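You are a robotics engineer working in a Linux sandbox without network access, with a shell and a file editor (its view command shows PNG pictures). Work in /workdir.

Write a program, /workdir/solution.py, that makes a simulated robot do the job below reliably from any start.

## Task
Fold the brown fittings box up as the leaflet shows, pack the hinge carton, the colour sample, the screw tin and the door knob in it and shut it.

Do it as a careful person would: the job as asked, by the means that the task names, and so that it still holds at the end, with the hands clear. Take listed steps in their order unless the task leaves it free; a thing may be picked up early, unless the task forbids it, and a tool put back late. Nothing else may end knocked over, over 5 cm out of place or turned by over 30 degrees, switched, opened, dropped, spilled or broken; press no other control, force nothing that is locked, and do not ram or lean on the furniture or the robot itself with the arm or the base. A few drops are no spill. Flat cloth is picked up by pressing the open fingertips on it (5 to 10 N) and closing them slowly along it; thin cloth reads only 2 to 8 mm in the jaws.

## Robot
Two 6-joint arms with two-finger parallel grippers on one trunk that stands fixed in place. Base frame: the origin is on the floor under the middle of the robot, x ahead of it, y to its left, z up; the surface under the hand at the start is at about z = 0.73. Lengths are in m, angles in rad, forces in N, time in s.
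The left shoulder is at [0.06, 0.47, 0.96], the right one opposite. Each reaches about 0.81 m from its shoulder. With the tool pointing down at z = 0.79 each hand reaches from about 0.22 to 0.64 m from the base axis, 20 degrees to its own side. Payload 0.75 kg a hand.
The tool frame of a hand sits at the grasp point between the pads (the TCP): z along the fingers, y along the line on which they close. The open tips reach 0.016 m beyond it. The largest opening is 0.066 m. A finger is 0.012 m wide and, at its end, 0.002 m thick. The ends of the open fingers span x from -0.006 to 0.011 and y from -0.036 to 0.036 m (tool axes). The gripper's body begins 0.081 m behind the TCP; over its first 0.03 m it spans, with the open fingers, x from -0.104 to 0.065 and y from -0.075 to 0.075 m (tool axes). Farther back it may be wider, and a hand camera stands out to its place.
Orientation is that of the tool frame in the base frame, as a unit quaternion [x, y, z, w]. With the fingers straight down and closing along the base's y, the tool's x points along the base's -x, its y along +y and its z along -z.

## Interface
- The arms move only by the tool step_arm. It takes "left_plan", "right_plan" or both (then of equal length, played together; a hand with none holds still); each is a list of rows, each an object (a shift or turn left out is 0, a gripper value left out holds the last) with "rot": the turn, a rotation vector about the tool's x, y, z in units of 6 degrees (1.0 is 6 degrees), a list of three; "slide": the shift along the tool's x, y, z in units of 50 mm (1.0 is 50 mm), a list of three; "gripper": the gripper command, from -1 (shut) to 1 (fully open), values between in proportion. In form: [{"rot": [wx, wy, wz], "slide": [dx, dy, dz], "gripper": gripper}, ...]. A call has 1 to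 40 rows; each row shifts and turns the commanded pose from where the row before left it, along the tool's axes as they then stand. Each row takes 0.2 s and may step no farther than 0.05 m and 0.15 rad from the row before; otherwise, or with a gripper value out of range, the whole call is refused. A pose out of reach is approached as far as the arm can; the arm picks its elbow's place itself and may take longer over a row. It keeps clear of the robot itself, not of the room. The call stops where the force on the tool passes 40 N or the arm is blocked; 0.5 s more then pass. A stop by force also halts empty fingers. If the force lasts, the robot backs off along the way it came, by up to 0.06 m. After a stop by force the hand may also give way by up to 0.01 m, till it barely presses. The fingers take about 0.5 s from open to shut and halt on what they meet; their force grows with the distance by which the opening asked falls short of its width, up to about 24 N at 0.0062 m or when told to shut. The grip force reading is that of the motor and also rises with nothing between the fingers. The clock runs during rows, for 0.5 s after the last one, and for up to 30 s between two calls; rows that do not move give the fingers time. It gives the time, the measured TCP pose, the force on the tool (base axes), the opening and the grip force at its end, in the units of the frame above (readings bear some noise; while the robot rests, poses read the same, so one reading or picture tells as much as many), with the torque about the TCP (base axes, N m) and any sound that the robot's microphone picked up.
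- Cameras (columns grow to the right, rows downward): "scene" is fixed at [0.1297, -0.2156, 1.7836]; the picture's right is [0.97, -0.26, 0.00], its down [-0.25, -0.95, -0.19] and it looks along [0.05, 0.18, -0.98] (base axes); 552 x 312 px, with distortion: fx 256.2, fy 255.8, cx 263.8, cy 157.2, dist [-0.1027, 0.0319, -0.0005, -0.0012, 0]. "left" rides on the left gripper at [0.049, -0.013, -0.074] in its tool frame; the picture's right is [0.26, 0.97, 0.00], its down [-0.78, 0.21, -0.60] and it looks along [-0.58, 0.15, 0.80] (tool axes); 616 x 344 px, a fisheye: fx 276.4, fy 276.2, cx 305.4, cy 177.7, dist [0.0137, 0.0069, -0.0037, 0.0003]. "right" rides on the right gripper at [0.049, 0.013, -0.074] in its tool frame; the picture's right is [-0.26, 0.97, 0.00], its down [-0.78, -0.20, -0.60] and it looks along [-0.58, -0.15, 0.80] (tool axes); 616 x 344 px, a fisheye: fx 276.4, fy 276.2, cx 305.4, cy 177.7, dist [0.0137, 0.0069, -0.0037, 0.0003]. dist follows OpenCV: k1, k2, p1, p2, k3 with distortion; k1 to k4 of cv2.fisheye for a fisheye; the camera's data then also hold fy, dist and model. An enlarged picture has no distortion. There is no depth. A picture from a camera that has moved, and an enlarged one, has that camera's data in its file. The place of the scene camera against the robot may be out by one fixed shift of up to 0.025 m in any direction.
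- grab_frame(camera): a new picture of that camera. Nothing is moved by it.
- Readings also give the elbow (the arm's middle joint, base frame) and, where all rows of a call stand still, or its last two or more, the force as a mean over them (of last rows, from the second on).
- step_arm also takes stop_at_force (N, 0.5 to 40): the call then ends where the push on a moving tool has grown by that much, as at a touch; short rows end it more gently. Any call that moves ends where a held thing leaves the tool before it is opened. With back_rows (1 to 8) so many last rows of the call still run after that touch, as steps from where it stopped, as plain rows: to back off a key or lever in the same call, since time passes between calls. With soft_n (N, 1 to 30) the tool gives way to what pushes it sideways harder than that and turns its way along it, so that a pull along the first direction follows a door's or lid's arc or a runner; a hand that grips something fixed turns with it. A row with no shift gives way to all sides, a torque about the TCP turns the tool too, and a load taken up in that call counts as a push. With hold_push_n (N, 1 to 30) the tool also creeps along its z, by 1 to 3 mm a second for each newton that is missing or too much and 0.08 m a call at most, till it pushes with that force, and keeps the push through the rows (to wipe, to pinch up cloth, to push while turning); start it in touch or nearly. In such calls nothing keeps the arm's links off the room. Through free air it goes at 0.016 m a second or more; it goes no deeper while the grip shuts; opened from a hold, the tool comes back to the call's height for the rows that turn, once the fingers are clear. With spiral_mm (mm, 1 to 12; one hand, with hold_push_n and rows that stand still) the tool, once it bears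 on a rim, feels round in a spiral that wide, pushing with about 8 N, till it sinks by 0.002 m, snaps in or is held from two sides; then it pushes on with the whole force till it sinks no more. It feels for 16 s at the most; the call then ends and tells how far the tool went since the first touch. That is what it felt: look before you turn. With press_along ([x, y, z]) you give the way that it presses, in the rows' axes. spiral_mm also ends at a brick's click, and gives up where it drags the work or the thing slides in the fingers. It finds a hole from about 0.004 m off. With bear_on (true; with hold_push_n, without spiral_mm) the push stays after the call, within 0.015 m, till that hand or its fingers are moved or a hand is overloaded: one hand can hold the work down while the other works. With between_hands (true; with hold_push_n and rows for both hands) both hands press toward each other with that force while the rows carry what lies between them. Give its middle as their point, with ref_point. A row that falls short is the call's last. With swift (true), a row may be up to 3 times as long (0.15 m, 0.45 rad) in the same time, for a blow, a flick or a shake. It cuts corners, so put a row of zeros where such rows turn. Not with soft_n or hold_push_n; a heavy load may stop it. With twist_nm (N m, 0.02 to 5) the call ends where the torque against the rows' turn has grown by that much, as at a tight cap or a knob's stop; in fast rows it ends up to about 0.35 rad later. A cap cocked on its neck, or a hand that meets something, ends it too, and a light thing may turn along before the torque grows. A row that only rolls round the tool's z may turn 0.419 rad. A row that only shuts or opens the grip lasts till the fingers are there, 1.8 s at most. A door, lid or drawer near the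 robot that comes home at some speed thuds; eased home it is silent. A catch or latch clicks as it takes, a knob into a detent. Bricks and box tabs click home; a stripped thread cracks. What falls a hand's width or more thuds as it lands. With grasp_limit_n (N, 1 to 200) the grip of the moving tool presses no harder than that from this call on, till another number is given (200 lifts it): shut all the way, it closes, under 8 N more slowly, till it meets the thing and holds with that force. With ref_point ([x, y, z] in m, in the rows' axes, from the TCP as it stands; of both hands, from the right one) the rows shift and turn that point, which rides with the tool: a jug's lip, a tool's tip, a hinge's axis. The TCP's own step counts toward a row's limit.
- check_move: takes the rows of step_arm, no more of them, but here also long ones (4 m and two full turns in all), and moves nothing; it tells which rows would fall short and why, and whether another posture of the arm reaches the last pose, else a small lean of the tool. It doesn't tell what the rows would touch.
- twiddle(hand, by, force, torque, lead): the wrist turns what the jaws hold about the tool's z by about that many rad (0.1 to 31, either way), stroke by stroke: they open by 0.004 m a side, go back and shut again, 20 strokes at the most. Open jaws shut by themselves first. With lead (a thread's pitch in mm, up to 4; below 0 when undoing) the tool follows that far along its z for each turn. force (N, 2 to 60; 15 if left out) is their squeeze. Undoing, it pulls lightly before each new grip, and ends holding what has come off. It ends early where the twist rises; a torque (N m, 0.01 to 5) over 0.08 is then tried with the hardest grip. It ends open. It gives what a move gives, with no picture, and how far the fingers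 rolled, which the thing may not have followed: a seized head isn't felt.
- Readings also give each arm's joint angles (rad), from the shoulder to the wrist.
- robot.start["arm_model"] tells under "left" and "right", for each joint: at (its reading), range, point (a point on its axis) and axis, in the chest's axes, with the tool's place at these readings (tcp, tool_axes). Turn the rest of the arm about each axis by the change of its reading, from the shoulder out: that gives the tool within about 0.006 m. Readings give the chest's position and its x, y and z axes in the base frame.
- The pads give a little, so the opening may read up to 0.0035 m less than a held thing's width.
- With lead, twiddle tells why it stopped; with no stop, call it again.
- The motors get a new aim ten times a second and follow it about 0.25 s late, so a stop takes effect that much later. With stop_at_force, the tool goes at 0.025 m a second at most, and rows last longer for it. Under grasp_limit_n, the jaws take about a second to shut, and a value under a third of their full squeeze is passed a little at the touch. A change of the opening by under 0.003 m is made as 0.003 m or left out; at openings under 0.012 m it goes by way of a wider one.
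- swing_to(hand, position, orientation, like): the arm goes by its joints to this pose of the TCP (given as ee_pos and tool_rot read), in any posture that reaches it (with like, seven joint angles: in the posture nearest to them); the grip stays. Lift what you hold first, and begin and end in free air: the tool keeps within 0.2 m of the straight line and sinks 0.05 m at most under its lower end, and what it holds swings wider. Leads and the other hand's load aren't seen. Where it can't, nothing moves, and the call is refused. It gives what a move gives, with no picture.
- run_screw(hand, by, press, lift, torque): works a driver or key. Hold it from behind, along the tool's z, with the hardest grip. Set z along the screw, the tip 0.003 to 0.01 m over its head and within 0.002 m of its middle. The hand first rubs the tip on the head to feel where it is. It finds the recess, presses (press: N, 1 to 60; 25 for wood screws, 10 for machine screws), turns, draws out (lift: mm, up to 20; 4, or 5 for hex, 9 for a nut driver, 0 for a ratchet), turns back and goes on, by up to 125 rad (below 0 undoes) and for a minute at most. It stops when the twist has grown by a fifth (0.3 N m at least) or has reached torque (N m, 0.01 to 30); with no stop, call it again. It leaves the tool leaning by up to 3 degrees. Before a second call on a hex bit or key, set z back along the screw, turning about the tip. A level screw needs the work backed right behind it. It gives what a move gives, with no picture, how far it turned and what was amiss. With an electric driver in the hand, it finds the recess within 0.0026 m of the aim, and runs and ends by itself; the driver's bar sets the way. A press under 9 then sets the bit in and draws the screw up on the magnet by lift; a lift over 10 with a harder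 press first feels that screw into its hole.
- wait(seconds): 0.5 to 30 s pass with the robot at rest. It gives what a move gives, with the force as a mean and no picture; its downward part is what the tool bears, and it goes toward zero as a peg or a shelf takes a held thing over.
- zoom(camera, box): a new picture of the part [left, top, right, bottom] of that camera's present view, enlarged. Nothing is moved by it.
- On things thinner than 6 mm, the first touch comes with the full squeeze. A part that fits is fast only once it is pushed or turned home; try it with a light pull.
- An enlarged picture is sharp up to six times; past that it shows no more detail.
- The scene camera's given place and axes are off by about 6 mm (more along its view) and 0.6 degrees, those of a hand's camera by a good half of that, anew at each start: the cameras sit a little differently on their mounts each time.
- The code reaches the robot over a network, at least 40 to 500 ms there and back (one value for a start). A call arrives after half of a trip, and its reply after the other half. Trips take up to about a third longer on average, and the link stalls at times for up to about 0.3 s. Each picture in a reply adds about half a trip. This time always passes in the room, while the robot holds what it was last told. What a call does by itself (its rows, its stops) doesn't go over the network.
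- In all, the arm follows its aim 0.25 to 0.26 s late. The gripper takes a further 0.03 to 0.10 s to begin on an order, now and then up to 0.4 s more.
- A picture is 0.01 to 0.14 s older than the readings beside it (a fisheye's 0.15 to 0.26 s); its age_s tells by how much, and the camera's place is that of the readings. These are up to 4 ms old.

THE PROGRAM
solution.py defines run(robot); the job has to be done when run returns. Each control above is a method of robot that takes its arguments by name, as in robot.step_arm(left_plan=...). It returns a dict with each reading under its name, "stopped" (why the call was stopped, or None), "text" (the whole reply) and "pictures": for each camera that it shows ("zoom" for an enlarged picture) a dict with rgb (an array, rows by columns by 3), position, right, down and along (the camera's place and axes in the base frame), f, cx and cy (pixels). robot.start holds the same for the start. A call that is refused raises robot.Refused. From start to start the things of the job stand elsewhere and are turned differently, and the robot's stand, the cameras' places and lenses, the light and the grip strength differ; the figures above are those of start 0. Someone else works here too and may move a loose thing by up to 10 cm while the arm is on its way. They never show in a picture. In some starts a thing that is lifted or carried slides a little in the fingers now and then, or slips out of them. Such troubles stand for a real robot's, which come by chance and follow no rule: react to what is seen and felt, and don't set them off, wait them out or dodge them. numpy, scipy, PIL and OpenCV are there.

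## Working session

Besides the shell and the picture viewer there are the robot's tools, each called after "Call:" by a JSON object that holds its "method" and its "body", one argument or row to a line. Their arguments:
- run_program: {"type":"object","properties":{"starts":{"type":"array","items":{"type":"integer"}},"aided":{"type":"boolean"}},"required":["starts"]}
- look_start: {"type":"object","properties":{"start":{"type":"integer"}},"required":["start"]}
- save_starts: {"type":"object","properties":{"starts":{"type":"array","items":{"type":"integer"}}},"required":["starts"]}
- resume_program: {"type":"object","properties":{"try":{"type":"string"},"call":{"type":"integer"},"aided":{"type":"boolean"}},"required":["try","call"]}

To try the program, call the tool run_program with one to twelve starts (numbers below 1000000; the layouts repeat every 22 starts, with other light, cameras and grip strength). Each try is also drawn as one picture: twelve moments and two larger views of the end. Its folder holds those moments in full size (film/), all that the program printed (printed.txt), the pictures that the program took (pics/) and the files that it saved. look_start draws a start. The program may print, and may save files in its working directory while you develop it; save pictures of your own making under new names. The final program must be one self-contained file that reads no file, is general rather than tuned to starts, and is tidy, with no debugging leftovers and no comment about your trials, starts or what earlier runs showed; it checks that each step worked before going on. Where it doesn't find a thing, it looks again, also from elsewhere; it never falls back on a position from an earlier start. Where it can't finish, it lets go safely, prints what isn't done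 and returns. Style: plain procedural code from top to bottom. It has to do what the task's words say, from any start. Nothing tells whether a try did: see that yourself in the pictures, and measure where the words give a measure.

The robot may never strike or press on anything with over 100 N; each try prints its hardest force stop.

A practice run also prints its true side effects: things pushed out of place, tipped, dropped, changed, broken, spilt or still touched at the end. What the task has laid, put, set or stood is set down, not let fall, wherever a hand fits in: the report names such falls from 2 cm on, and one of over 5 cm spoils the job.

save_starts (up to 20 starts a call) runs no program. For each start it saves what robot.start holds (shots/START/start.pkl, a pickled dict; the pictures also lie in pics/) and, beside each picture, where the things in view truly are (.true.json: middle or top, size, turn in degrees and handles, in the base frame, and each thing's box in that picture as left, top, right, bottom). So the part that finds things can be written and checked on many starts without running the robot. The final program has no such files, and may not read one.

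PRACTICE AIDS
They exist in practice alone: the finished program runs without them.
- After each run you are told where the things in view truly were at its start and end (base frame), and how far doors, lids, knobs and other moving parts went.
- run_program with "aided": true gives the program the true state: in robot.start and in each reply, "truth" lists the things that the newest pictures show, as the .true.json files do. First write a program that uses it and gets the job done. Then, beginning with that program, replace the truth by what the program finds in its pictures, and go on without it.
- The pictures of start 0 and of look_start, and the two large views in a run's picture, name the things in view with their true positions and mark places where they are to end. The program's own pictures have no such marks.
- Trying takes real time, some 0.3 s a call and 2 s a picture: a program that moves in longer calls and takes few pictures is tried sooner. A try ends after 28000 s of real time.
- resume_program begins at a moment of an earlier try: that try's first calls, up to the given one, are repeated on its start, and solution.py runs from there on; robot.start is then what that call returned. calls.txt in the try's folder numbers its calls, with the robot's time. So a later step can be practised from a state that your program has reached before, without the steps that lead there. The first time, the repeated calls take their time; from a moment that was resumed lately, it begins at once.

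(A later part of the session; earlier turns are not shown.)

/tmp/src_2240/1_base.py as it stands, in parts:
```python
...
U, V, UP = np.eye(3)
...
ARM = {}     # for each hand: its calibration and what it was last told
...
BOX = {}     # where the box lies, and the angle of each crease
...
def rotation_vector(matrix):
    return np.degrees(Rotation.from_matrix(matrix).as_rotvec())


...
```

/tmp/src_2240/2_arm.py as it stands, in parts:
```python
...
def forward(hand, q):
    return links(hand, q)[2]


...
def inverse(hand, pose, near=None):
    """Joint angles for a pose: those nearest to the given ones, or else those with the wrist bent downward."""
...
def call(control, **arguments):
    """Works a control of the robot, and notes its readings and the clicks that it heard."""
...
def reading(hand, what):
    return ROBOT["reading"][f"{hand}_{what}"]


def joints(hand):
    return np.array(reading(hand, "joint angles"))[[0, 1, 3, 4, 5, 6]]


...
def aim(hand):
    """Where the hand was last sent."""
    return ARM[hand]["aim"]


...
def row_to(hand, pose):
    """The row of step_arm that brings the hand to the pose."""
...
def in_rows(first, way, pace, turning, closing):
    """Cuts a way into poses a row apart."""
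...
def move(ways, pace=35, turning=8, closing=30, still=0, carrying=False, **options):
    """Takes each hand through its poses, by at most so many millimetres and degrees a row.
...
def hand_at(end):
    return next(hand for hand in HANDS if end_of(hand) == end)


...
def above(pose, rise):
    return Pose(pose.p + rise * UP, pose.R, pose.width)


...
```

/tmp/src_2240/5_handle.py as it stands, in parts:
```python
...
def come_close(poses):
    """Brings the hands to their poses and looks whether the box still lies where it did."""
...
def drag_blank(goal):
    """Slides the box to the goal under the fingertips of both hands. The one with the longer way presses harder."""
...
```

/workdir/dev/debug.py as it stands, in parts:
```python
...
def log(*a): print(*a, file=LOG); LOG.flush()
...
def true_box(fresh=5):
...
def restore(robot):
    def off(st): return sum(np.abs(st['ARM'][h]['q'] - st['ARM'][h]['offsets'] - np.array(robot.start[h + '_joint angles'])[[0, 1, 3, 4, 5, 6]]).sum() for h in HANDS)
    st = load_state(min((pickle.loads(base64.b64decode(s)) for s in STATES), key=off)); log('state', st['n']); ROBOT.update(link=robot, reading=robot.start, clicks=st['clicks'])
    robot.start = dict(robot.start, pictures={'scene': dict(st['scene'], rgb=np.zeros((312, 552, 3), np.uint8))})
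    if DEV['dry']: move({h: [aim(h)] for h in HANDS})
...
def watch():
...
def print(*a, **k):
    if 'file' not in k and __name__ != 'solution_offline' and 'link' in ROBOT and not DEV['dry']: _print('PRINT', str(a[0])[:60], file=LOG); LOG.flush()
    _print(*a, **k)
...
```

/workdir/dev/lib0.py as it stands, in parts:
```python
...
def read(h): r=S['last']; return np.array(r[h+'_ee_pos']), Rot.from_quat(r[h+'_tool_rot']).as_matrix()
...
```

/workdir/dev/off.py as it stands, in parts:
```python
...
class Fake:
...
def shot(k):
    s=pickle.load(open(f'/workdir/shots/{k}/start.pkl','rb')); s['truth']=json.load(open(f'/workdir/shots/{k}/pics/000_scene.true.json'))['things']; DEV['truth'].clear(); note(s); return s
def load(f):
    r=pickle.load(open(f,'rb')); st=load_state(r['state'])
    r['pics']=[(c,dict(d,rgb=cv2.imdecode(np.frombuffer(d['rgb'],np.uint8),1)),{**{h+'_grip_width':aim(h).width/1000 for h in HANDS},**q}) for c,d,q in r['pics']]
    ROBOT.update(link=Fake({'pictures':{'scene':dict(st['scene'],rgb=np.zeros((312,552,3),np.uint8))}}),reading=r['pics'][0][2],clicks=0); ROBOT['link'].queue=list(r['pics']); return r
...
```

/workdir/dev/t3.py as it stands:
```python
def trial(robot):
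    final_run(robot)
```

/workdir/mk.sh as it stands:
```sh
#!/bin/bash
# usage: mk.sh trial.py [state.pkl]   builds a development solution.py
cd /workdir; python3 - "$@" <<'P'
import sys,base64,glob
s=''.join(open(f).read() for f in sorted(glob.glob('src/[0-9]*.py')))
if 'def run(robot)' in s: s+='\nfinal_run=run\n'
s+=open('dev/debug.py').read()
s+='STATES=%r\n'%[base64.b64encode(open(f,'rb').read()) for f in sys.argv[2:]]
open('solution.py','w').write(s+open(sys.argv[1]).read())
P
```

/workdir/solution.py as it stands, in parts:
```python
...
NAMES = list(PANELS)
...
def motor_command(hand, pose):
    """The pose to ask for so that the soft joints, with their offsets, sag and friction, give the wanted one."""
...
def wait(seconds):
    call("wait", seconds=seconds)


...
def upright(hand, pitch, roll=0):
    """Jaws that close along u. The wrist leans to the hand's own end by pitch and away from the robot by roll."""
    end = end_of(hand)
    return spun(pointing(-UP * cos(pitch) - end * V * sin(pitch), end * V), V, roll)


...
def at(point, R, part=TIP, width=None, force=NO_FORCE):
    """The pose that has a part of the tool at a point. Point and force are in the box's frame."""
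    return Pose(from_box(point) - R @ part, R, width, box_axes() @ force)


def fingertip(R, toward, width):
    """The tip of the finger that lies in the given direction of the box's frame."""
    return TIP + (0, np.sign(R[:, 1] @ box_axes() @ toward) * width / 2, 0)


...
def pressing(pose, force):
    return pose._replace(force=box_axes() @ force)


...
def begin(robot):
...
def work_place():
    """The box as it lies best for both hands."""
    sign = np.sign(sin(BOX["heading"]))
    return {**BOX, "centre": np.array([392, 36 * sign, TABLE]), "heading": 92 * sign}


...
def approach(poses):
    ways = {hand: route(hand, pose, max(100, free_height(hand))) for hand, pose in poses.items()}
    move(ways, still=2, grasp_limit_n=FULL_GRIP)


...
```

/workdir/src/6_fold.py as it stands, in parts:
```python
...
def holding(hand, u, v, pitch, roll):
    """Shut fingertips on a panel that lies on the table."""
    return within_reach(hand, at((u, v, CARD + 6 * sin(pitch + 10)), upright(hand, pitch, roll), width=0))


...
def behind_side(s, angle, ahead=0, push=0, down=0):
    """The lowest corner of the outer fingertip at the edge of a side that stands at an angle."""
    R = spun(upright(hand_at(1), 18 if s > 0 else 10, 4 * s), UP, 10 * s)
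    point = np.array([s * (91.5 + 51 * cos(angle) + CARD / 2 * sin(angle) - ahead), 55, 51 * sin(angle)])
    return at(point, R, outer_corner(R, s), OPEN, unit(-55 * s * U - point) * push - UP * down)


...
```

```bash
cd /workdir && cp /tmp/clean_100.py solution.py && for s in 195 184 41 60; do echo "== $s"; grep -v "spot " runs/101_start$s/log.txt | cut -c1-210 | sed -n '1,60p'; done
```

```text
== 195
>> park_screwtin call 36 t64
>> drag_blank call 55 t95
#59 t100 look box 437 96 95.4 err 2.3 -1.5 0.4 
#69 t121 look box 398 42 91.0 err 2.2 -2.4 0.0 
>> fold_side_-1 call 69 t121
#73 t125 look box 398 41 91.0 err 2.0 -2.9 -0.0 
#84 t146 look box 399 44 91.0 err 1.6 -2.3 -0.0 ns=2(0.0)
#92 t162 look box 398 42 90.9 err 2.0 -2.5 -0.1 ns=0(0.0)
#103 t180 look box 398 43 90.9 err 2.0 -2.2 -0.1 ns=0(0.0)
#109 t193 look box 399 44 90.9 err 2.0 -2.7 -0.1 ns=1(0.0)
>> drag_blank call 109 t193
#113 t198 look box 399 45 90.8 err 2.4 -2.2 -0.2 
#123 t217 look box 429 43 90.7 err 1.6 -2.7 -0.3 
#127 t221 look box 428 44 90.6 err 1.0 -2.1 -0.4 
   !! 129 ['right hand out of reach, approached as far as the arm can: row 7 (row 7: joint 2 at its  ['raise_side:1533', 'hold_down:1464'] [-0. -1.  2.] [10. 11. 17.]
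PRINT an arm fell short of where it had to go; looking again
   !! 131 ["right hand out of reach, approached as far as the arm can: row 1 (row 1: the arm can't t ['recover:1333', 'let_go:1326'] [ 2. -3. -2.] [-4. -2.  2.]
#139 t245 look box 427 22 89.2 err 1.9 -1.8 0.2 nfe=-2(0.0) ns=6(0.0) nbe=-4(0.0)
>> drag_blank call 139 t245
#143 t250 look box 427 22 89.2 err 2.1 -1.5 0.2 ns=5(0.0)
   !! 144 ['stopped in row 2 (right hand):  at 59 N  ['bring_to_work_place:1946', 'drag_blank:1444'] [ 0. -0. -3.] [-1. -2. -1.]
PRINT a move was stopped: stopped in row 2 (right hand): the force
#152 t267 look box 428 23 89.3 err 2.2 -1.9 0.3 nfe=-2(0.0) ns=6(0.0) nbe=-3(0.0)
>> drag_blank call 152 t267
#156 t273 look box 428 23 89.3 err 2.5 -2.2 0.3 
#166 t292 look box 394 34 91.3 err 1.7 -2.6 0.3 
>> fold_side_-1 call 166 t292
#170 t296 look box 393 34 91.3 err 1.3 -2.8 0.3 
#182 t318 look box 395 33 91.3 err 1.6 -3.5 0.3 ns=14(4.5)
#198 t357 look box 396 34 91.2 err 2.3 -1.7 0.2 ns=12(6.0)
>> drag_blank call 198 t357
#202 t362 look box 397 35 91.1 err 3.1 -1.3 0.1 
#212 t381 look box 424 37 90.8 err 1.4 -2.1 -0.2 
#216 t385 look box 424 37 90.8 err 1.3 -1.9 -0.2 
   !! 218 ['right hand out of reach, approached as far as the arm can: row 7 (row 7: joint 2 at its  ['raise_side:1533', 'hold_down:1464'] [-2.  1.  1.] [13. 14. 20.]
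PRINT an arm fell short of where it had to go; looking again
   !! 220 ["right hand out of reach, approached as far as the arm can: row 1 (row 1: the arm can't t ['recover:1333', 'let_go:1326'] [ 3. -4. -2.] [-5. -3.  2.]
#228 t410 look box 420 16 89.6 err 2.4 -2.2 -0.4 nfe=-2(0.0) ns=10(6.0) nbe=-3(0.0)
>> drag_blank call 228 t410
#232 t415 look box 420 16 89.6 err 2.5 -2.2 -0.4 
   !! 233 ['stopped in row 2 (right hand):  at 61 N  ['bring_to_work_place:1946', 'drag_blank:1444'] [ 2. -1. -3.] [-3. -2.  0.]
PRINT a move was stopped: stopped in row 2 (right hand): the force
#241 t432 look box 422 18 89.7 err 1.4 -2.2 -0.3 nfe=0(0.0) ns=9(6.0) nbe=-3(0.0)
>> drag_blank call 241 t432
#245 t437 look box 423 18 89.6 err 2.2 -2.1 -0.4 
#255 t456 look box 394 37 91.7 err 2.5 -2.0 -0.3 
>> fold_side_-1 call 255 t456
#259 t460 look box 393 36 91.7 err 2.1 -3.3 -0.3 
#270 t481 look box 393 37 91.7 err 0.2 -2.6 -0.3 ns=34(31.8)
#294 t531 look box 395 39 91.3 err 2.0 -2.4 0.3 nfe=0(-30.7) ns=92(91.4) nbe=-3(-30.7)
#299 t540 look box 395 39 91.3 err 2.1 -2.4 0.3 nfe=-30(-30.7) ns=92(91.4) nbe=-31(-30.7)
>> fold_side_1 call 299 t540
#303 t545 look box 395 38 91.3 err 2.5 -2.6 0.3 
#315 t566 look box 395 40 91.6 err 0.7 -2.2 -0.4 fs=13(12.7)
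#334 t608 look box 394 40 92.6 err 1.7 -2.0 -0.4 ffe=-4(0.0) fs=29(16.2) fbe=-7(0.0)
>> fold_side_1 call 334 t608
#338 t613 look box 394 40 92.5 err 2.0 -2.1 -0.5 fs=26(16.2) fbe=-5(0.0)
#351 t636 look box 393 41 92.7 err 1.7 -1.8 -0.3 fs=38(37.6)
#369 t676 look box 393 40 92.7 err 1.2 -2.5 -0.3 ffe=2(0.0) fs=36(37.8) fbe=2(0.0)
>> fold_side_1 call 369 t676
== 184
>> park_screwtin call 36 t68
>> park_doorknob call 58 t106
>> drag_blank call 76 t137
#80 t144 look box 504 6 93.0 err -0.5 1.6 -0.0 
#90 t166 look box 398 36 91.7 err -0.2 1.1 0.7 
>> fold_side_-1 call 90 t166
#94 t170 look box 398 37 91.7 err 0.1 2.3 0.7 
#104 t191 look box 397 38 91.6 err -0.8 2.5 0.6 ns=0(0.0)
#113 t208 look box 397 37 91.5 err -0.6 2.3 0.5 ns=0(0.0)
#123 t226 look box 397 37 91.5 err 0.2 2.5 0.5 ns=0(0.0)
#129 t239 look box 397 37 91.4 err -0.6 1.1 0.4 ns=2(0.0)
>> drag_blank call 129 t239
#133 t244 look box 398 38 91.4 err 0.1 1.6 0.4 
#143 t264 look box 424 37 91.5 err 0.0 1.0 0.5 
#147 t269 look box 424 40 91.5 err 0.1 3.5 0.5 
   !! 149 ['right hand out of reach, approached as far as the arm can: row 7 (row 7: joint 2 at its  ['raise_side:1533', 'hold_down:1464'] [1. 1. 2.] [ 5.  7. 20.]
PRINT an arm fell short of where it had to go; looking again
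#157 t289 look box 421 7 89.9 err -0.2 1.5 -0.1 nfe=-2(0.0) nbe=-6(0.0) ns=11(0.0)
>> drag_blank call 157 t289
#161 t295 look box 421 6 89.9 err -0.4 1.3 -0.1 nbe=-5(0.0) ns=9(0.0)
   !! 163 ['stopped in row 4 (right hand):  at 48 N  ['bring_to_work_place:1946', 'drag_blank:1445'] [-1.  2. -0.] [ 1. -0.  3.]
PRINT a move was stopped: stopped in row 4 (right hand): the force
#171 t313 look box 423 8 89.9 err -0.5 1.8 -0.1 nfe=-4(0.0) nbe=-5(0.0) ns=10(0.0)
>> drag_blank call 171 t313
#175 t319 look box 423 7 90.0 err -0.9 1.2 -0.0 nbe=-4(0.0) ns=9(0.0)
#185 t339 look box 392 37 91.0 err 0.2 1.6 -0.0 ns=7(0.0)
>> fold_side_-1 call 185 t339
#189 t343 look box 392 38 90.9 err -0.1 3.0 -0.1 ns=6(0.0)
#201 t366 look box 393 38 90.6 err -0.7 2.1 0.6 ns=2(1.3)
#211 t385 look box 394 37 90.7 err -0.2 1.3 0.7 ns=27(25.4)
#234 t435 look box 394 37 90.5 err -0.0 1.0 0.5 nfe=-2(-18.7) nbe=-3(-18.7) ns=89(88.2)
#239 t444 look box 394 37 90.5 err -0.5 0.9 0.5 nfe=-19(-18.7) nbe=-19(-18.7) ns=89(88.2)
>> fold_side_1 call 239 t444
#243 t449 look box 393 37 90.5 err -0.6 1.3 0.5 
#256 t472 look box 393 38 91.0 err -1.1 0.8 -0.0 fs=31(22.1)
#276 t518 look box 393 39 91.0 err 0.4 1.5 0.0 ffe=-38(-37.5) fs=94(93.2) fbe=-38(-37.5)
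END t518 calls 276 cpu 17
== 41
>> park_screwtin call 36 t80
>> drag_blank call 56 t120
#60 t126 look box 437 96 95.4 err 2.2 -2.0 0.4 
#70 t150 look box 398 42 91.2 err 2.0 -3.0 0.2 
>> fold_side_-1 call 70 t150
#74 t156 look box 398 42 91.2 err 2.2 -3.2 0.2 
#84 t180 look box 397 41 91.0 err 1.3 -4.2 0.0 ns=2(0.1)
#93 t200 look box 397 41 91.0 err 2.3 -3.8 -0.0 ns=2(0.1)
#101 t219 look box 397 41 90.7 err 1.8 -3.7 -0.3 ns=0(0.3)
#107 t234 look box 396 42 90.7 err 1.4 -2.8 -0.3 ns=3(0.3)
>> drag_blank call 107 t234
#111 t240 look box 397 42 90.7 err 2.0 -2.6 -0.3 
#121 t264 look box 422 43 90.6 err 1.1 -2.2 -0.4 
#125 t269 look box 422 42 90.6 err 0.8 -2.7 -0.4 
   !! 127 ['right hand out of reach, approached as far as the arm can: row 6 (row 6: joint 2 at its  ['raise_side:1533', 'hold_down:1464'] [-0.  0.  2.] [ 8.  9. 14.]
PRINT an arm fell short of where it had to go; looking again
#135 t294 look box 422 17 89.1 err 0.9 -1.7 0.1 nbe=-3(0.0) ns=4(0.3) nfe=-2(0.0)
>> drag_blank call 135 t294
#139 t300 look box 422 18 89.1 err 1.5 -1.2 0.1 
   !! 141 ['stopped in row 7 (right hand):  at 42 N  ['bring_to_work_place:1946', 'drag_blank:1445'] [-4.  4.  0.] [-1. -1.  1.]
PRINT a move was stopped: stopped in row 7 (right hand): the force
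#149 t323 look box 425 18 89.3 err 1.9 -2.8 0.3 nbe=-2(0.0) ns=4(0.3) nfe=-3(0.0)
>> drag_blank call 149 t323
#153 t330 look box 425 18 89.3 err 1.9 -2.9 0.3 
#163 t353 look box 391 38 91.8 err 1.1 -2.8 -0.2 
>> fold_side_-1 call 163 t353
#167 t359 look box 390 37 91.8 err 0.3 -4.0 -0.2 
#178 t385 look box 391 37 91.8 err 1.5 -3.3 -0.2 ns=23(21.3)
#201 t442 look box 392 39 91.2 err 2.4 -2.4 0.2 nbe=-2(-36.0) ns=93(93.0) nfe=-3(-36.0)
#206 t453 look box 392 38 91.3 err 1.8 -2.5 0.3 nbe=-36(-36.0) ns=93(93.0) nfe=-36(-36.0)
>> fold_side_1 call 206 t453
#210 t459 look box 392 38 91.2 err 1.9 -3.1 0.2 
#221 t484 look box 391 40 91.9 err 0.8 -2.4 -0.1 fs=21(22.6)
#241 t535 look box 390 39 92.0 err 1.4 -2.7 0.0 ffe=-29(-28.6) fs=91(91.0) fbe=-29(-28.6)
END t535 calls 241 cpu 16
== 60
>> park_hingecarton call 36 t61
>> park_screwtin call 60 t100
>> park_doorknob call 84 t139
>> drag_blank call 99 t164
#103 t170 look box 447 45 89.4 err 2.8 -3.0 0.4 
#113 t188 look box 399 38 90.3 err 3.9 -2.3 0.3 
>> fold_side_-1 call 113 t188
#117 t192 look box 397 37 90.2 err 2.4 -2.7 0.2 
#129 t213 look box 397 38 90.1 err 2.3 -2.4 0.1 ns=0(0.3)
#137 t228 look box 398 37 89.7 err 2.6 -1.8 -0.3 ns=2(1.2)
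#147 t245 look box 398 37 89.2 err 3.2 -2.9 0.2 ns=1(1.3)
#153 t257 look box 399 38 89.3 err 3.3 -2.0 0.3 ns=2(1.3)
>> drag_blank call 153 t257
#157 t262 look box 399 38 89.3 err 2.7 -2.0 0.3 
#167 t280 look box 424 38 89.5 err 2.5 -2.5 -0.5 
#171 t285 look box 424 37 89.5 err 2.0 -3.0 -0.5 
   !! 178 ['right hand out of reach, approached as far as the arm can: row 3 (row 3: joint 2 at its  ['raise_side:1536', 'take_up:1497'] [-7.  5.  8.] [12. 10. 24.]
PRINT an arm fell short of where it had to go; looking again
#186 t309 look box 414 2 88.3 err 3.3 -1.9 0.3 nfe=-2(-0.0) nbe=-5(0.0) ns=9(1.1)
>> park_hingecarton call 190 t318
>> park_coloursample call 215 t355
>> drag_blank call 234 t384
#238 t389 look box 414 1 88.4 err 2.9 -2.6 0.4 
   !! 240 ['stopped in row 3 (right hand):  at 52 N  ['bring_to_work_place:1946', 'drag_blank:1445'] [ 4. -5. -2.] [ 1.  1. -0.]
PRINT a move was stopped: stopped in row 3 (right hand): the force
#248 t407 look box 416 3 88.4 err 3.5 -2.1 0.4 nfe=-3(-0.0) nbe=-4(0.0) ns=9(1.1)
>> drag_blank call 248 t407
#252 t412 look box 415 3 88.4 err 3.0 -1.9 0.4 ns=7(1.1)
#262 t430 look box 396 35 90.6 err 2.7 -1.8 -0.4 ns=7(1.1)
>> fold_side_-1 call 262 t430
#266 t434 look box 395 35 90.6 err 2.2 -2.1 -0.4 ns=6(1.1)
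#279 t456 look box 396 35 90.4 err 3.0 -2.4 0.4 ns=0(0.2)
#289 t473 look box 397 34 89.9 err 3.1 -2.8 -0.1 ns=0(1.3)
#298 t488 look box 398 35 89.4 err 2.9 -2.3 -0.6 ns=5(0.8)
#304 t501 look box 399 35 89.5 err 3.6 -1.7 -0.5 ns=5(0.8)
>> drag_blank call 304 t501
#308 t505 look box 399 35 89.5 err 3.9 -1.7 -0.5 
#318 t524 look box 426 37 88.5 err 3.1 -1.8 -0.5 
#322 t528 look box 425 36 88.4 err 1.6 -2.9 -0.6 
#334 t549 look box 425 35 88.1 err 1.9 -2.9 0.1 ns=12(8.4)
#357 t597 look box 427 35 87.4 err 3.2 -1.7 0.4 nfe=-16(-20.0) nbe=-20(-20.0) ns=88(88.6)
>> drag_blank call 357 t597
#361 t603 look box 427 35 87.4 err 3.3 -1.6 0.4 
#371 t621 look box 393 36 90.7 err 3.3 -1.6 -0.3 
>> fold_side_1 call 371 t621
#375 t625 look box 393 35 90.7 err 3.2 -2.5 -0.3 
#386 t645 look box 393 38 91.2 err 3.3 -2.9 0.2 fs=14(14.9)
#406 t687 look box 392 40 92.4 err 3.8 -2.3 -0.6 ffe=-21(-20.5) fs=90(88.7) fbe=-21(-20.5)
END t687 calls 406 cpu 24
```

```bash
cd /workdir && ls runs/101_start41/state_*.pkl && cat > dev/t13.py <<'P'
def trial(robot):
    restore(robot)
    log({h: [j.get('range') for j in v['joints']] if isinstance(v, dict) and 'joints' in v else str(v)[:900] for h, v in pickle.loads(MODEL).items()})
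    drag_blank({**BOX, "centre": BOX["centre"] + 30 * U})
    pusher, holder = hand_at(1), hand_at(-1)
    stay = (55, 0, 40, 12)
    come_close({holder: above(holding(holder, *stay), 70), pusher: above(behind_side(-1, 0, -7), 70)})
    pose = holding(holder, *stay)
    move({holder: [above(pose, 10)]})
    def show(tag):
        m = forward(holder, joints(holder)); c = ARM[holder]['command']
        log(tag, 'measured-command', m.p - c.p, rotation_vector(m.R @ c.R.T), 'q', joints(holder).round(3).tolist(), 'qc', inverse(holder, c, joints(holder)).round(3).tolist())
    show('free')
    rows = in_rows(aim(holder), [pose._replace(force=-2 * UP), pose._replace(force=-30 * UP)], 4, 8, 30)
    plan, cmds = [], []
    for p in rows:
        plan.append(row_to(holder, p)); cmds.append(dict(ARM[holder]))
    log([round(inverse(holder, c['command'], joints(holder))[1], 3) for c in cmds])
    r = call('step_arm', **{holder + '_plan': plan})
    log([l for l in r['text'].split('\n') if 'reach' in l or 'command' in l])
    short = re.findall(r"(left|right) hand out of reach.*?row (\d+)", r["text"])
    if short: ARM[holder].update(cmds[int(short[0][1]) - 1])
    show('short')
    move({holder: [pose, above(pose, 10)]}, pace=6, still=2)
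    show('free again')
    move({holder: [above(pose, 90)]}, still=2); show('high')
    c = ARM[holder]['command']
    r = call('swing_to', hand=holder, position=(c.p / 1000).tolist(), orientation=Rotation.from_matrix(c.R).as_quat().tolist(), like=list(reading(holder, 'joint angles')))
    log([l for l in r['text'].split('\n') if not l.startswith(('left', 'right', 'chest'))]); show('swung')
    move({holder: [above(pose, 130)]}, still=2); move({holder: [above(pose, 10)]}, still=2); show('free as at first')
P
python3 - <<'P'
import pickle
s=pickle.load(open('/workdir/shots/0/start.pkl','rb'))
print(str(s['arm_model']['right'])[:1200])
t=open('/workdir/dev/t13.py').read()
t='\n'.join(l for l in t.split('\n') if 'MODEL' not in l)
open('/workdir/dev/t13.py','w').write(t)
P
./mk.sh dev/t13.py runs/101_start41/state_107.pkl; sed -n 105,109p runs/101_start41/calls.txt
```

```text
runs/101_start41/state_107.pkl
runs/101_start41/state_135.pkl
runs/101_start41/state_149.pkl
runs/101_start41/state_163.pkl
runs/101_start41/state_206.pkl
runs/101_start41/state_36.pkl
runs/101_start41/state_56.pkl
runs/101_start41/state_70.pkl
{'at': [1.06814, 0.36198, 0.0, 1.11596, 0.00017, 1.6804, 1.0636], 'range': [[-3.05433, 3.05433], [-1.81514, 1.22173], [0.0, 0.0], [0.03491, 3.10669], [-3.05433, 3.05433], [-1.8326, 2.19911], [-3.05433, 3.05433]], 'point': [[0.06, -0.47, -0.048], [0.06, -0.47, 0.0], [0.06, -0.47, 0.0], [0.138, -0.3281, 0.2595], [0.234, -0.1536, 0.278], [0.2819, -0.0663, 0.2873], [0.2811, -0.0679, 0.1825]], 'axis': [[0.0, 0.0, 1.0], [-0.8763, 0.4818, 0.0], [0.0, 0.0, 0.0], [-0.8763, 0.4818, 0.0], [0.4797, 0.8725, 0.0927], [-0.8763, 0.4818, 0.0001], [-0.0082, -0.0147, -0.9999]], 'slides': [False, False, False, False, False, False, False], 'tcp': [0.2804, -0.0693, 0.0875], 'tool_axes':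 [[-1.0, -0.0037, 0.0075], [-0.0038, 0.9999, -0.0147], [-0.0074, -0.0147, -0.9999]]}
105 233.9 s step_arm
106 234.3 s grab_frame
107 235.1 s grab_frame
108 240.2 s step_arm
109 240.7 s zoom
```

Call:
{"method": "resume_program", "body": {
  "try": "101_start41",
  "call": 107,
  "aided": true
}}

```text
start 41: the program ran to its end; ended at 286 s after 25 calls; force stops 0; side effects: kit box is still touched; picture: runs/102_start41/film.png
truly, at the start (base frame, m): brown fittings box middle [0.435, 0.098, 0.731], turned -175.0 degrees; hinge carton middle [0.612, -0.325, 0.741], turned 136.0 degrees; brown fittings box inside top [0.436, 0.097, 0.733], turned -175.0 degrees; colour sample middle [0.377, -0.427, 0.739], turned -26.0 degrees; screw tin middle [0.292, 0.348, 0.74], turned -79.0 degrees; door knob middle [0.602, 0.325, 0.741], turned 171.0 degrees; brown fittings box right lid wing middle [0.35, -0.133, 0.731], turned to 0.0 degrees (shut 90.0, open 0.0); brown fittings box right back ear middle [0.329, -0.024, 0.731], turned to 0.0 degrees (shut 90.0, open 0.0); brown fittings box lid middle [0.456, -0.12, 0.731], turned to 0.0 degrees (shut 90.0, open 0.0); brown fittings box back wall middle [0.446, -0.014, 0.731], turned to -0.0 degrees (shut 90.0, open 0.0); brown fittings box lid flap middle [0.466, -0.222, 0.731], turned to 0.0 degrees (shut 90.0, open 0.0); brown fittings box right side middle [0.319, 0.087, 0.731], turned to 0.0 degrees (shut 90.0, open 0.0); brown fittings box right front ear middle [0.308, 0.199, 0.731], turned to -0.0 degrees (shut 90.0, open 0.0); brown fittings box wall top middle [0.422, 0.239, 0.731], turned to -0.0 degrees (shut 90.0, open 0.0); brown fittings box front wall middle [0.425, 0.21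, 0.731], turned to -0.0 degrees (shut 90.0, open 0.0); brown fittings box inner wall middle [0.419, 0.267, 0.731], turned to -0.0 degrees (shut 90.0, open 0.0)
truly, at the end (base frame, m): brown fittings box middle [0.424, 0.043, 0.731], turned -179.0 degrees; hinge carton middle [0.612, -0.325, 0.741], turned 136.0 degrees; brown fittings box inside top [0.424, 0.041, 0.733], turned -179.0 degrees; colour sample middle [0.377, -0.427, 0.739], turned -26.0 degrees; screw tin middle [0.544, 0.355, 0.74], turned -117.0 degrees; door knob middle [0.602, 0.325, 0.741], turned 171.0 degrees; brown fittings box left side middle [0.542, 0.044, 0.732], turned to 0.0 degrees (shut 90.0, open 0.0); brown fittings box right side middle [0.307, 0.042, 0.732], turned to 0.3 degrees (shut 90.0, open 0.0); brown fittings box right front ear middle [0.306, 0.154, 0.732], turned to 0.0 degrees (shut 90.0, open 0.0); brown fittings box back wall middle [0.425, -0.069, 0.731], turned to 0.0 degrees (shut 90.0, open 0.0); brown fittings box left back ear middle [0.542, -0.068, 0.732], turned to 0.0 degrees (shut 90.0, open 0.0); brown fittings box front wall middle [0.423, 0.155, 0.732], turned to 0.0 degrees (shut 90.0, open 0.0); brown fittings box left front ear middle [0.54, 0.157, 0.732], turned to 0.0 degrees (shut 90.0, open 0.0); brown fittings box wall top middle [0.423, 0.184, 0.732], turned to -0.0 degrees (shut 90.0, open 0.0); brown fittings box right back ear middle [0.308, -0.07, 0.732], turned to 0.0 degrees (shut 90.0, open 0.0); brown fittings box inner wall middle [0.423, 0.213, 0.732], turned to -0.0 degrees (shut 90.0, open 0.0)
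truly, parts that move: brown fittings box right lid wing turns from 90 (shut) to 0 (open) degrees: 0 at the start, 0 to 0.1 on the way, 0.1 at the end; brown fittings box right back ear turns from 90 (shut) to 0 (open) degrees: 0 at the start, 0 to 0 on the way, 0 at the end; brown fittings box lid turns from 90 (shut) to 0 (open) degrees: 0 at the start, 0 to 0 on the way, 0 at the end; brown fittings box back wall turns from 90 (shut) to 0 (open) degrees: -0 at the start, -0 to 0.1 on the way, 0 at the end; brown fittings box lid flap turns from 90 (shut) to 0 (open) degrees: 0 at the start, 0 to 0 on the way, 0 at the end; brown fittings box right side turns from 90 (shut) to 0 (open) degrees: 0 at the start, 0 to 0.3 on the way, 0.3 at the end; brown fittings box right front ear turns from 90 (shut) to 0 (open) degrees: -0 at the start, -0 to -0 on the way, 0 at the end; brown fittings box wall top turns from 90 (shut) to 0 (open) degrees: -0 at the start, -0 to -0 on the way, -0 at the end
```

```bash
cd /workdir && cp /tmp/clean_100.py solution.py; cat $(ls -d runs/102*)/log.txt | cut -c1-700
```

```text
state 107
>> drag_blank call 107 t235
#111 t240 look box 397 42 90.7 err 2.3 -2.9 -0.3 
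#121 t264 look box 427 42 90.5 err 1.5 -2.7 -0.5 
#125 t270 look box 427 41 90.5 err 1.2 -3.6 -0.5 
free measured-command [-1.   1.6 -2.8] [-0.   0.3  0.2] q [0.679, 1.194, 0.771, 0.873, 0.941, -1.312] qc [0.677, 1.181, 0.788, 0.874, 0.934, -1.317]
[np.float64(1.19), np.float64(1.2), np.float64(1.21), np.float64(1.225), np.float64(1.224), np.float64(1.24), np.float64(1.256), np.float64(1.272)]
   !! 127 ['right hand out of reach, approached as far as the arm can: row 7 (row 7: joint 2 at its  ['run:2162', 'trial:2201'] [-2.  1.  1.] [10. 10. 16.]
['right hand out of reach, approached as far as the arm can: row 7 (row 7: joint 2 at its end (1 is at the shoulder); short by 0.017 m and 0.035 rad)']
short measured-command [16.8 25.4 56.1] [ 5.9 -3.1 -1.4] q [0.682, 1.196, 0.784, 0.862, 0.92, -1.328] qc [0.676, 1.256, 0.821, 0.805, 0.932, -1.325]
free again measured-command [-0.   2.2  2. ] [ 0.8 -0.2 -0.4] q [0.677, 1.141, 0.812, 0.888, 0.927, -1.325] qc [0.676, 1.146, 0.801, 0.868, 0.941, -1.311]
high measured-command [0.7 1.2 0.8] [ 1.2 -0.1 -0.6] q [0.674, 0.988, 0.836, 0.834, 1.004, -1.222] qc [0.676, 0.996, 0.814, 0.806, 1.027, -1.201]
['time_s: 282.0']
swung measured-command [ -1.7  -3.1 -11. ] [-0.8  0.9 -0.2] q [0.674, 1.004, 0.829, 0.805, 1.023, -1.201] qc [0.676, 0.996, 0.814, 0.806, 1.027, -1.201]
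free as at first measured-command [-4.1 -3.3 -7.5] [-0.9  0.5  0.1] q [0.677, 1.18, 0.81, 0.869, 0.93, -1.319] qc [0.676, 1.181, 0.788, 0.874, 0.934, -1.317]
END t286 calls 132 cpu 1
```

```bash
cd /workdir && grep -H "out of reach" runs/0[789]*/log.txt | cut -c1-230; echo; grep -H "stopped in row" runs/0[89]*/log.txt | grep -v "held" | grep '!!' | cut -c1-200; grep -l "check_move" runs/*/calls.txt | head; grep -n "check_move" dev/*.py | head -5 | cut -c1-200
```

```text
runs/085_start127/log.txt:out None ['right hand out of reach, approached as far as the arm can: row 12 (row 12: the arm is stretched; short by 0.014 m and 0.0 rad)', "right joints allow a turn about the tool's z of: [4.014, -1.92]
runs/085_start127/log.txt:down on stand None ["left hand out of reach, approached as far as the arm can: row 5 (row 5: the arm would meet the robot's body; short by 0.04 m and 0.0 rad)", "left joints allow a turn about the tool's 
runs/086_start127/log.txt:out None ['right hand out of reach, approached as far as the arm can: row 12 (row 12: the arm is stretched; short by 0.015 m and 0.0 rad)'] [238.   2.   1.] [466.  -1.   1.]
runs/086_start127/log.txt:creep None ['right hand out of reach, approached as far as the arm can: row 20 (row 20: the arm is stretched; short by 0.003 m and 0.0 rad)'] [141.   1.  -2.] [466.   0.   1.]
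runs/089_start41/log.txt:   !! 133 ["left hand out of reach, approached as far as the arm can: row 2 (row 2: the arm would me ['take_up:1457', 'touch_table:1449'] [-1. -1.  2.] [ 7.  9. 24.]
runs/089_start41/log.txt:   !! 150 ["left hand out of reach, approached as far as the arm can: row 2 (row 2: the arm would me ['take_up:1457', 'touch_table:1449'] [-0.  2.  3.] [ 2.  3. 28.]

runs/087_start131/log.txt:   !! 282 ['stopped in row 6 (right hand):  at 45 N  ['fold:1907', 'raise_front:1558'] [1. 0. 0.] [ 1. -1. -0.]
runs/094_start170/log.txt:   !! 165 ['stopped in row 8 (right hand):  at 40 N  ['raise_side:1516', 'take_up:1481'] [-1. -1.  1.] [-3. -3.  1.]
runs/094_start172/log.txt:   !! 263 ['stopped in row 5 (left hand):  at 40 N  ['lock_front:1948', 'roll_front_over:1640'] [ 4. -1. -1.] [-1. -2.  5.]
runs/094_start172/log.txt:   !! 294 ['stopped in row 6 (left hand):  at 40 N  ['lock_front:1948', 'roll_front_over:1640'] [ 5. -1. -1.] [-1. -2.  5.]
runs/094_start172/log.txt:   !! 328 ['stopped in row 6 (left hand):  at 40 N  ['lock_front:1948', 'roll_front_over:1640'] [ 4. -0. -0.] [-2. -3.  4.]
runs/094_start172/log.txt:   !! 362 ['stopped in row 6 (left hand):  at 40 N  ['lock_front:1948', 'roll_front_over:1640'] [ 5. -2. -1.] [-2. -2.  5.]
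runs/094_start172/log.txt:   !! 397 ['stopped in row 5 (left hand):  at 40 N  ['lock_front:1948', 'roll_front_over:1640'] [4. 0. 1.] [-3. -2.  5.]
runs/094_start172/log.txt:   !! 432 ['stopped in row 5 (left hand):  at 40 N  ['lock_front:1948', 'roll_front_over:1640'] [ 4. -1. -0.] [-2. -3.  5.]
runs/004_start9/calls.txt
runs/009_start9/calls.txt
dev/e4.py:6:        r=robot.check_move(**{h+'_plan':[{'slide':list(R0.T@(p-p0)/0.05),'rot':list(Rot.from_matrix(R0.T@R).as_rotvec()/np.radians(6))}]}); return r['text']
```

```bash
cd /workdir && cat dev/dry.py | cut -c1-240; sed -n 190,372p src/6_fold.py
```

```text
import sys; sys.path.insert(0,'/workdir/dev'); from off import *
DEV['dry']=True
def places(): 
    for n in ITEMS:
        t=DEV['truth'].get(n)
        if t: PLACES[n]=Place(np.array(t['centre'])*1000,t['yaw'],ITEMS[n].size)
def A(**k): BOX['angles']={**BOX['angles'],**{n.replace('_',' '):v for n,v in k.items()}}
for k,dx,dy,dh in eval(sys.argv[1]):
    s=shot(k); begin(Fake(s)); t=true_box(); BOX.update(t,angles=dict.fromkeys(NAMES[1:],0.)); m.stand_aside(); places(); log('####',k,dx,dy,dh)
    m.DRY={n:[30] for n in NAMES}; m.DRY.update({'back wall':[32],'lid':[52],'far wing':[86],'near wing':[86]})
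    def do(f,*a):
        try: f(*a); m.rest()
        except RuntimeError as e: log('ERR',e)
        report(f.__name__ if f.__name__!='g' else [n for n in dir(m) if getattr(m,n) is f][0]+str(a))
    BOX.update(work_place()); sg=np.sign(BOX['heading']); BOX.update(centre=BOX['centre']+(dx,dy*sg,0),heading=BOX['heading']+dh*sg); m.rest(); DEV.pop('min')
    for s in (-1,1): do(fold_side,s); BOX['angles'][SIDES[s]+' side']=90
    for e in ENDS:
        for s in SIDES: n=f'{SIDES[s]} {ENDS[e]} ear'; BOX['angles'][n]=-30; do(fold_ear,s,e); BOX['angles'][n]=90
    do(raise_front); A(front_wall=40); do(bend_wall_top); A(wall_top=42); do(roll_front_over); A(front_wall=90,wall_top=88,inner_wall=92); DEV['held']=8; do(raise_back); A(back_wall=32)
    for s in SIDES: do(fold_wing,s); BOX['angles'][SIDES[s]+' wing']=87
    do(fold_flap); A(flap=61); m.DRY['back wall']=[90]; do(shut_lid); A(back_wall=52,lid=54); m.DRY['lid']=[64]; do(shut_lid); DEV['held']=2
print(''.join(l for l in open('log.txt') if '{}' not in l))
    lift_off(other(hand))


def jaws(lower, upper, u=0, pitch=0):
    """The pose that has the fingertips at two points, each given as v and z."""
    span, middle = np.subtract(upper, lower), np.add(upper, lower) / 2
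    return at((u, *middle), across(heading_of((-span[0], span[1])), pitch), width=length(span))


def roll_front_over():
    """Stands the front wall against the ears and folds the inner wall down over them."""
    hand = hand_at(1)
    hold_behind_front(hand, above(jaws((213, 19), (190, 52), 35, -10), 50))
    move({hand: [jaws((213, 19), (190, 52), 35, -10)]}, pace=20)
    standing_up = ((163, 23), (140, 56)), ((138, 33), (115, 66)), ((94, 33), (69, 66)), ((89, 25), (52, 50))
    move({hand: [jaws(*tips, 35, -10) for tips in standing_up]}, pace=8, turning=4, still=1)
    folding_down = ((89, 19), (48, 32)), ((89, 13), (53, 17)), ((89, 11), (61, 12))
    move({hand: [pressing(jaws(*tips, 35, -10), -6 * UP) for tips in folding_down]}, pace=5, turning=4, still=1)
    for _ in range(7):  # rocking the jaws walks the tabs along the base
        before = opening(hand)
        move({hand: [at((35, 82, 12), across(min(12, before - 5), -10), width=0)]}, turning=3, closing=4, still=2)
        move({hand: [at((35, 83, 11), across(0, -10))]}, turning=4, still=2)
        if before - 0.4 < opening(hand) < 11:
            break
    assume({"front wall": 90, "wall top": 72, "inner wall": 108} if opening(hand) < 11 else
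           {"front wall": 52, "wall top": 55, "inner wall": 45})
    move({hand: [aim(hand)._replace(width=40), above(aim(hand), 100)._replace(width=40)]}, pace=20, closing=5)
    lift_off(other(hand))


def press_tabs_home():
    """Presses the wall top down. If the tabs of the inner wall have not clicked, they are walked on to their slots."""
    hand = hand_at(1)
    assume(dict.fromkeys(["front wall", *carried_by("far side"), *carried_by("near side")], 90))
    come_close({hand: at((0, 83, 120), upright(hand, 0), width=0)})
    pose = at((0, 83, 54), upright(hand, 0))
    move({hand: [above(pose, 10)]}, pace=15)
    settle(hand)
    move({hand: [pressing(pose, -force * UP) for force in range(2, 29, 2)]}, pace=4, still=4)
    lift_off(hand)
    if ROBOT["clicks"]:
        assume({"wall top": 88, "inner wall": 91})
    else:
        roll_front_over()


def slope(angle):
    """The direction of a panel behind the box that has been raised by the angle."""
    return np.array([0, -cos(angle), sin(angle)])


def on_lid(back, lid, along, flap=0, beyond=0):
    """A point in the middle of the lid, or so far beyond its end on the flap."""
    return (0, -86.6, CARD / 2) + 51 * slope(back) + along * slope(back + lid) + beyond * slope(back + lid + flap)


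def tipped(point, angle):
    """Where a point gets to when the box is tipped up about its front edge."""
    return 87.9 * V + turn(U, -angle) @ (np.asarray(point) - 87.9 * V)


def on_front_wall(width, tip=0, rise=0):
    return at(tipped((0, 83.2, 16 + rise), tip), across(tip), width=width)


def on_flap(back, lid, flap, width, beyond=22, tip=0, lean=0):
    point = tipped(on_lid(back, lid, 163, flap, beyond), tip)
    return within_reach(hand_at(-1), at(point, across(back + lid + flap + tip + lean - 90), width=width))


def grip_front_wall():
    hand = hand_at(1)
    come_close({hand: on_front_wall(34, rise=70)})
    move({hand: [on_front_wall(34, rise=45), on_front_wall(34)]}, pace=15)
    if not 4 < grip(hand, 0, closing=6) < 13:
        raise RuntimeError("the front wall was missed")


def leave_front_wall():
    move({hand_at(1): [on_front_wall(0), on_front_wall(30), on_front_wall(30, rise=90)]}, closing=6)


def carry_box():
    """Takes the box to its work place by its front wall."""
    hand = hand_at(1)
    grip_front_wall()
    move({hand: [on_front_wall(0, rise=1)]})
    BOX.update(work_place())
    move({hand: [on_front_wall(0, rise=1), on_front_wall(0)]}, pace=8, turning=2)
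    settle(hand)
    leave_front_wall()
    inspect()


def raise_back():
    """Tips the box up till the flap can be gripped, and stands the back wall up by it."""
    front, back, tip = hand_at(1), hand_at(-1), 18
    wall, lid = angle_of("back wall"), angle_of("lid")
    if wall + lid < 15:
        wall, lid = wall - 3, lid - 2
    else:
        tip = 0
    grip_front_wall()
    move({back: route(back, above(on_flap(wall, lid, 0, 60, 80, tip, 10), 40))})
    move({front: [on_front_wall(0, angle) for angle in steps(0, tip, 6)]})
    move({back: [on_flap(wall, lid, 0, 60, beyond, tip, 10) for beyond in (80, 20)]}, pace=20)
    grip(back, 0)
    shares = steps(1, 0, 12)
    move({front: [on_front_wall(0, tip * t) for t in shares],
          back: [on_flap(30 + (wall - 30) * t, lid * t, 0, 0, 20, tip * t, 10 * t) for t in shares]}, pace=45)
    move({back: [on_flap(angle, 0, 0, 0) for angle in steps(30, 90, 12)]})
    wait(8)
    move({back: [on_flap(angle, 0, 0, 0) for angle in steps(90, 52, 7)]
          + [on_flap(52, 0, 0, 40), on_flap(52, 0, 0, 40, 90)]}, closing=10)
    assume({"back wall": 34})
    leave_front_wall()


def on_wing(s, angle, flip, width, back=0, radius=32, lean=15):
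    """Jaws round a wing, nearly along its crease, with the wing turned in by the angle."""
    along = slope(angle_of("back wall", "lid"))
    outward = s * U * cos(angle) + slope(angle_of("back wall", "lid") + 90) * sin(angle)
    z = -along * cos(lean) - outward * sin(lean)
    point = on_lid(angle_of("back wall"), angle_of("lid"), 124) + 87 * s * U + radius * outward - back * z
    return at(point, pointing(z, outward * flip), width=width)


def astride_wing(s, angle, flip, back=0, gap=0):
    """One fingertip under the lid and the other on a wing that is turned in by the angle."""
    half = 90 - angle / 2
    return on_wing(s, 180 - half, flip, 84 * sin(half) - 4, back, 36 * cos(half) - 6 - gap, -15)


def turn_wing(s):
    """Grips a wing and turns it as far in as the fingers allow."""
    hand, first, top = hand_at(-1), angle_of(f"{SIDES[s]} wing"), 155
    flip = min((1, -1), key=lambda f: wrist_twist(hand, [on_wing(s, a, f, 0) for a in steps(first, top, 20)]))
    move({hand: route(hand, on_wing(s, first, flip, 50, 70), free_height(hand))}, still=2)
    look({"back wall": (angle_of("back wall") - 6, angle_of("back wall") + 6)})
    move({hand: [on_wing(s, first, flip, 50, back) for back in (60, 0)]}, pace=20)
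    grip(hand, 0, closing=9)
    move({hand: [on_wing(s, angle, flip, 0) for angle in steps(first, top, 21)]})
    wait(10)
    move({hand: [on_wing(s, angle, flip, 0) for angle in steps(top, 88, 9)]
          + [on_wing(s, 88, flip, 26), on_wing(s, 88, flip, 26, 95)]}, closing=10)
    assume({f"{SIDES[s]} wing": 85})


def fold_wing(s):
    """Turns a wing in and pinches it toward the lid, so that it stays a little past square and clears the side."""
    hand = hand_at(-1)
    grip_front_wall()
    move({hand_at(1): [pressing(on_front_wall(0, rise=-3), -8 * UP)]})
    if angle_of(f"{SIDES[s]} wing") < 78:
        turn_wing(s)
    flip = min((1, -1), key=lambda f: sum(awkwardness(hand, astride_wing(s, angle, f, 0, 16)) for angle in (84, 160)))
    move({hand: route(hand, astride_wing(s, 84, flip, 95, 16), free_height(hand))}, still=2)
    look({f"{SIDES[s]} wing": (0, 120)}, {"flap": (-14, 2)})
    if angle_of(f"{SIDES[s]} wing") > 72:
        move({hand: [astride_wing(s, 84, flip, back, 16) for back in (90, 0)]}, pace=20)
        move({hand: [astride_wing(s, angle, flip) for angle in np.linspace(84, 160, 12)]}, pace=8)
        wait(10)
        move({hand: [astride_wing(s, angle, flip) for angle in steps(160, 84, 7)]
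              + [astride_wing(s, 84, flip, 95, 16)]})
    leave_front_wall()


def fold_flap():
    """Turns the flap in, but not so far that it would no longer bear on the front wall."""
    hand, top = hand_at(-1), 105
    grip_front_wall()
    move({hand_at(1): [pressing(on_front_wall(0, rise=-3), -8 * UP)]})
    wall, lid, flap = angle_of("back wall"), angle_of("lid"), angle_of("flap")
    move({hand: route(hand, on_flap(wall, lid, flap, 50, 110), free_height(hand))})
    move({hand: [on_flap(wall, lid, flap, 50, 24)]}, pace=20)
    grip(hand, 0, closing=9)
    move({hand: [on_flap(*angles, 0, 24) for angles in steps((wall, lid, flap), (28, 0, top), 14)]})
    wait(10)
    move({hand: [on_flap(*angles, 0, 24) for angles in steps((28, 0, top), (33, 0, 62), 7)]
          + [on_flap(33, 0, 62, 30, 24), on_flap(33, 0, 62, 30, 80)]}, closing=10)
    assume({"back wall": 33, "lid": 0, "flap": 60})
    leave_front_wall()
```

```bash
cd /workdir && ./mk.sh dev/t3.py && cat > /tmp/e3.py <<'P'
import sys; sys.path.insert(0,'/workdir/dev'); from off import *
DEV['dry']=True
s=shot(0); begin(Fake(s)); t=true_box(); BOX.update(t,angles=dict.fromkeys(NAMES[1:],0.))
BOX.update(work_place()); print(BOX['heading'])
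for x,y in ((392,36),(398,42),(410,42),(410,58),(420,42),(428,44)):
    BOX.update(centre=np.array([x,y,730.]),heading=90.5)
    out=[]
    for stay in ((55,0,40,12),(55,-20,40,12),(55,-40,40,12),(45,-20,40,12),(55,-20,40,6)):
        h='right'; p=holding(h,*stay); ARM[h]['q']=inverse(h,p); r=[]
        for f in (-24*UP, -24*UP-7*U):
            c=motor_command(h,pressing(p,f)); r.append(inverse(h,c,ARM[h]['q'])[1])
        ARM['left']['aim']=at((-52,55,22),upright('left',10),fingertip(upright('left',10),-U,50),50); ARM['left']['q']=inverse('left',aim('left'))
        DEV.pop('min',0); watch()
        out.append('%.3f/%.3f/%.3f h%.0f t%.0f'%(inverse(h,p)[1],*r,DEV['min']['hands'],DEV['min']['rtable']))
    print(x,y,' | '.join(out))
P
python3 /tmp/e3.py; cp /tmp/clean_100.py solution.py
cat > dev/t13.py <<'P'
def trial(robot):
    restore(robot)
    pusher, holder = hand_at(1), hand_at(-1)
    def check(tag, hand, way, pace):
        before = dict(ARM[hand]); rows = in_rows(aim(hand), way, pace, 8, 30)[:40]
        plan = [row_to(hand, p) for p in rows]; ARM[hand].update(before)
        t0 = time.time(); r = robot.r.check_move(**{hand + '_plan': plan})
        log(tag, len(plan), {k: v for k, v in r.items() if k != 'pictures'}, 'real %.2f' % (time.time() - t0))
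    check('ok', holder, [above(aim(holder), 30)], 10)
    BOX['centre'] = BOX['centre'] + 30 * U
    pose = holding(holder, 55, 0, 40, 12)
    approach({holder: above(pose, 40)})
    for f in (5, 10, 15, 20, 25, 30): check('press %d' % f, holder, [pose, pressing(pose, -f * UP)], 10)
    BOX['centre'] = BOX['centre'] - 50 * U
    approach({pusher: above(behind_side(-1, 0, -7), 70)})
    for d in (0, 5, 10, 20): check('stand %d' % d, pusher, [behind_side(-1, 0, -7 - d, 0, 4)], 10)
    wait(0.5)
P
./mk.sh dev/t13.py runs/101_start41/state_107.pkl
```

```text
92.0
392 36 1.111/1.163/1.168 h16 t22 | 1.061/1.111/1.117 h29 t22 | 1.017/1.067/1.072 h44 t22 | 1.033/1.083/1.089 h29 t22 | 1.009/1.060/1.065 h33 t26
398 42 1.149/1.201/1.206 h16 t22 | 1.093/1.144/1.150 h29 t22 | 1.046/1.097/1.102 h44 t22 | 1.063/1.114/1.119 h29 t22 | 1.037/1.089/1.095 h33 t26
410 42 1.190/1.243/1.248 h16 t22 | 1.133/1.184/1.190 h29 t22 | 1.082/1.132/1.138 h44 t22 | 1.099/1.150/1.156 h29 t22 | 1.071/1.124/1.129 h33 t26
410 58 1.200/1.254/1.259 h22 t19 | 1.182/1.234/1.240 h29 t22 | 1.122/1.174/1.179 h44 t22 | 1.144/1.196/1.201 h29 t22 | 1.114/1.167/1.172 h33 t26
420 42 1.197/1.250/1.255 h20 t20 | 1.170/1.222/1.227 h29 t22 | 1.114/1.165/1.171 h44 t22 | 1.132/1.184/1.189 h29 t22 | 1.102/1.155/1.160 h33 t26
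428 44 1.204/1.258/1.264 h25 t18 | 1.192/1.245/1.250 h31 t21 | 1.149/1.200/1.205 h44 t22 | 1.168/1.220/1.225 h29 t22 | 1.135/1.188/1.193 h33 t26
```

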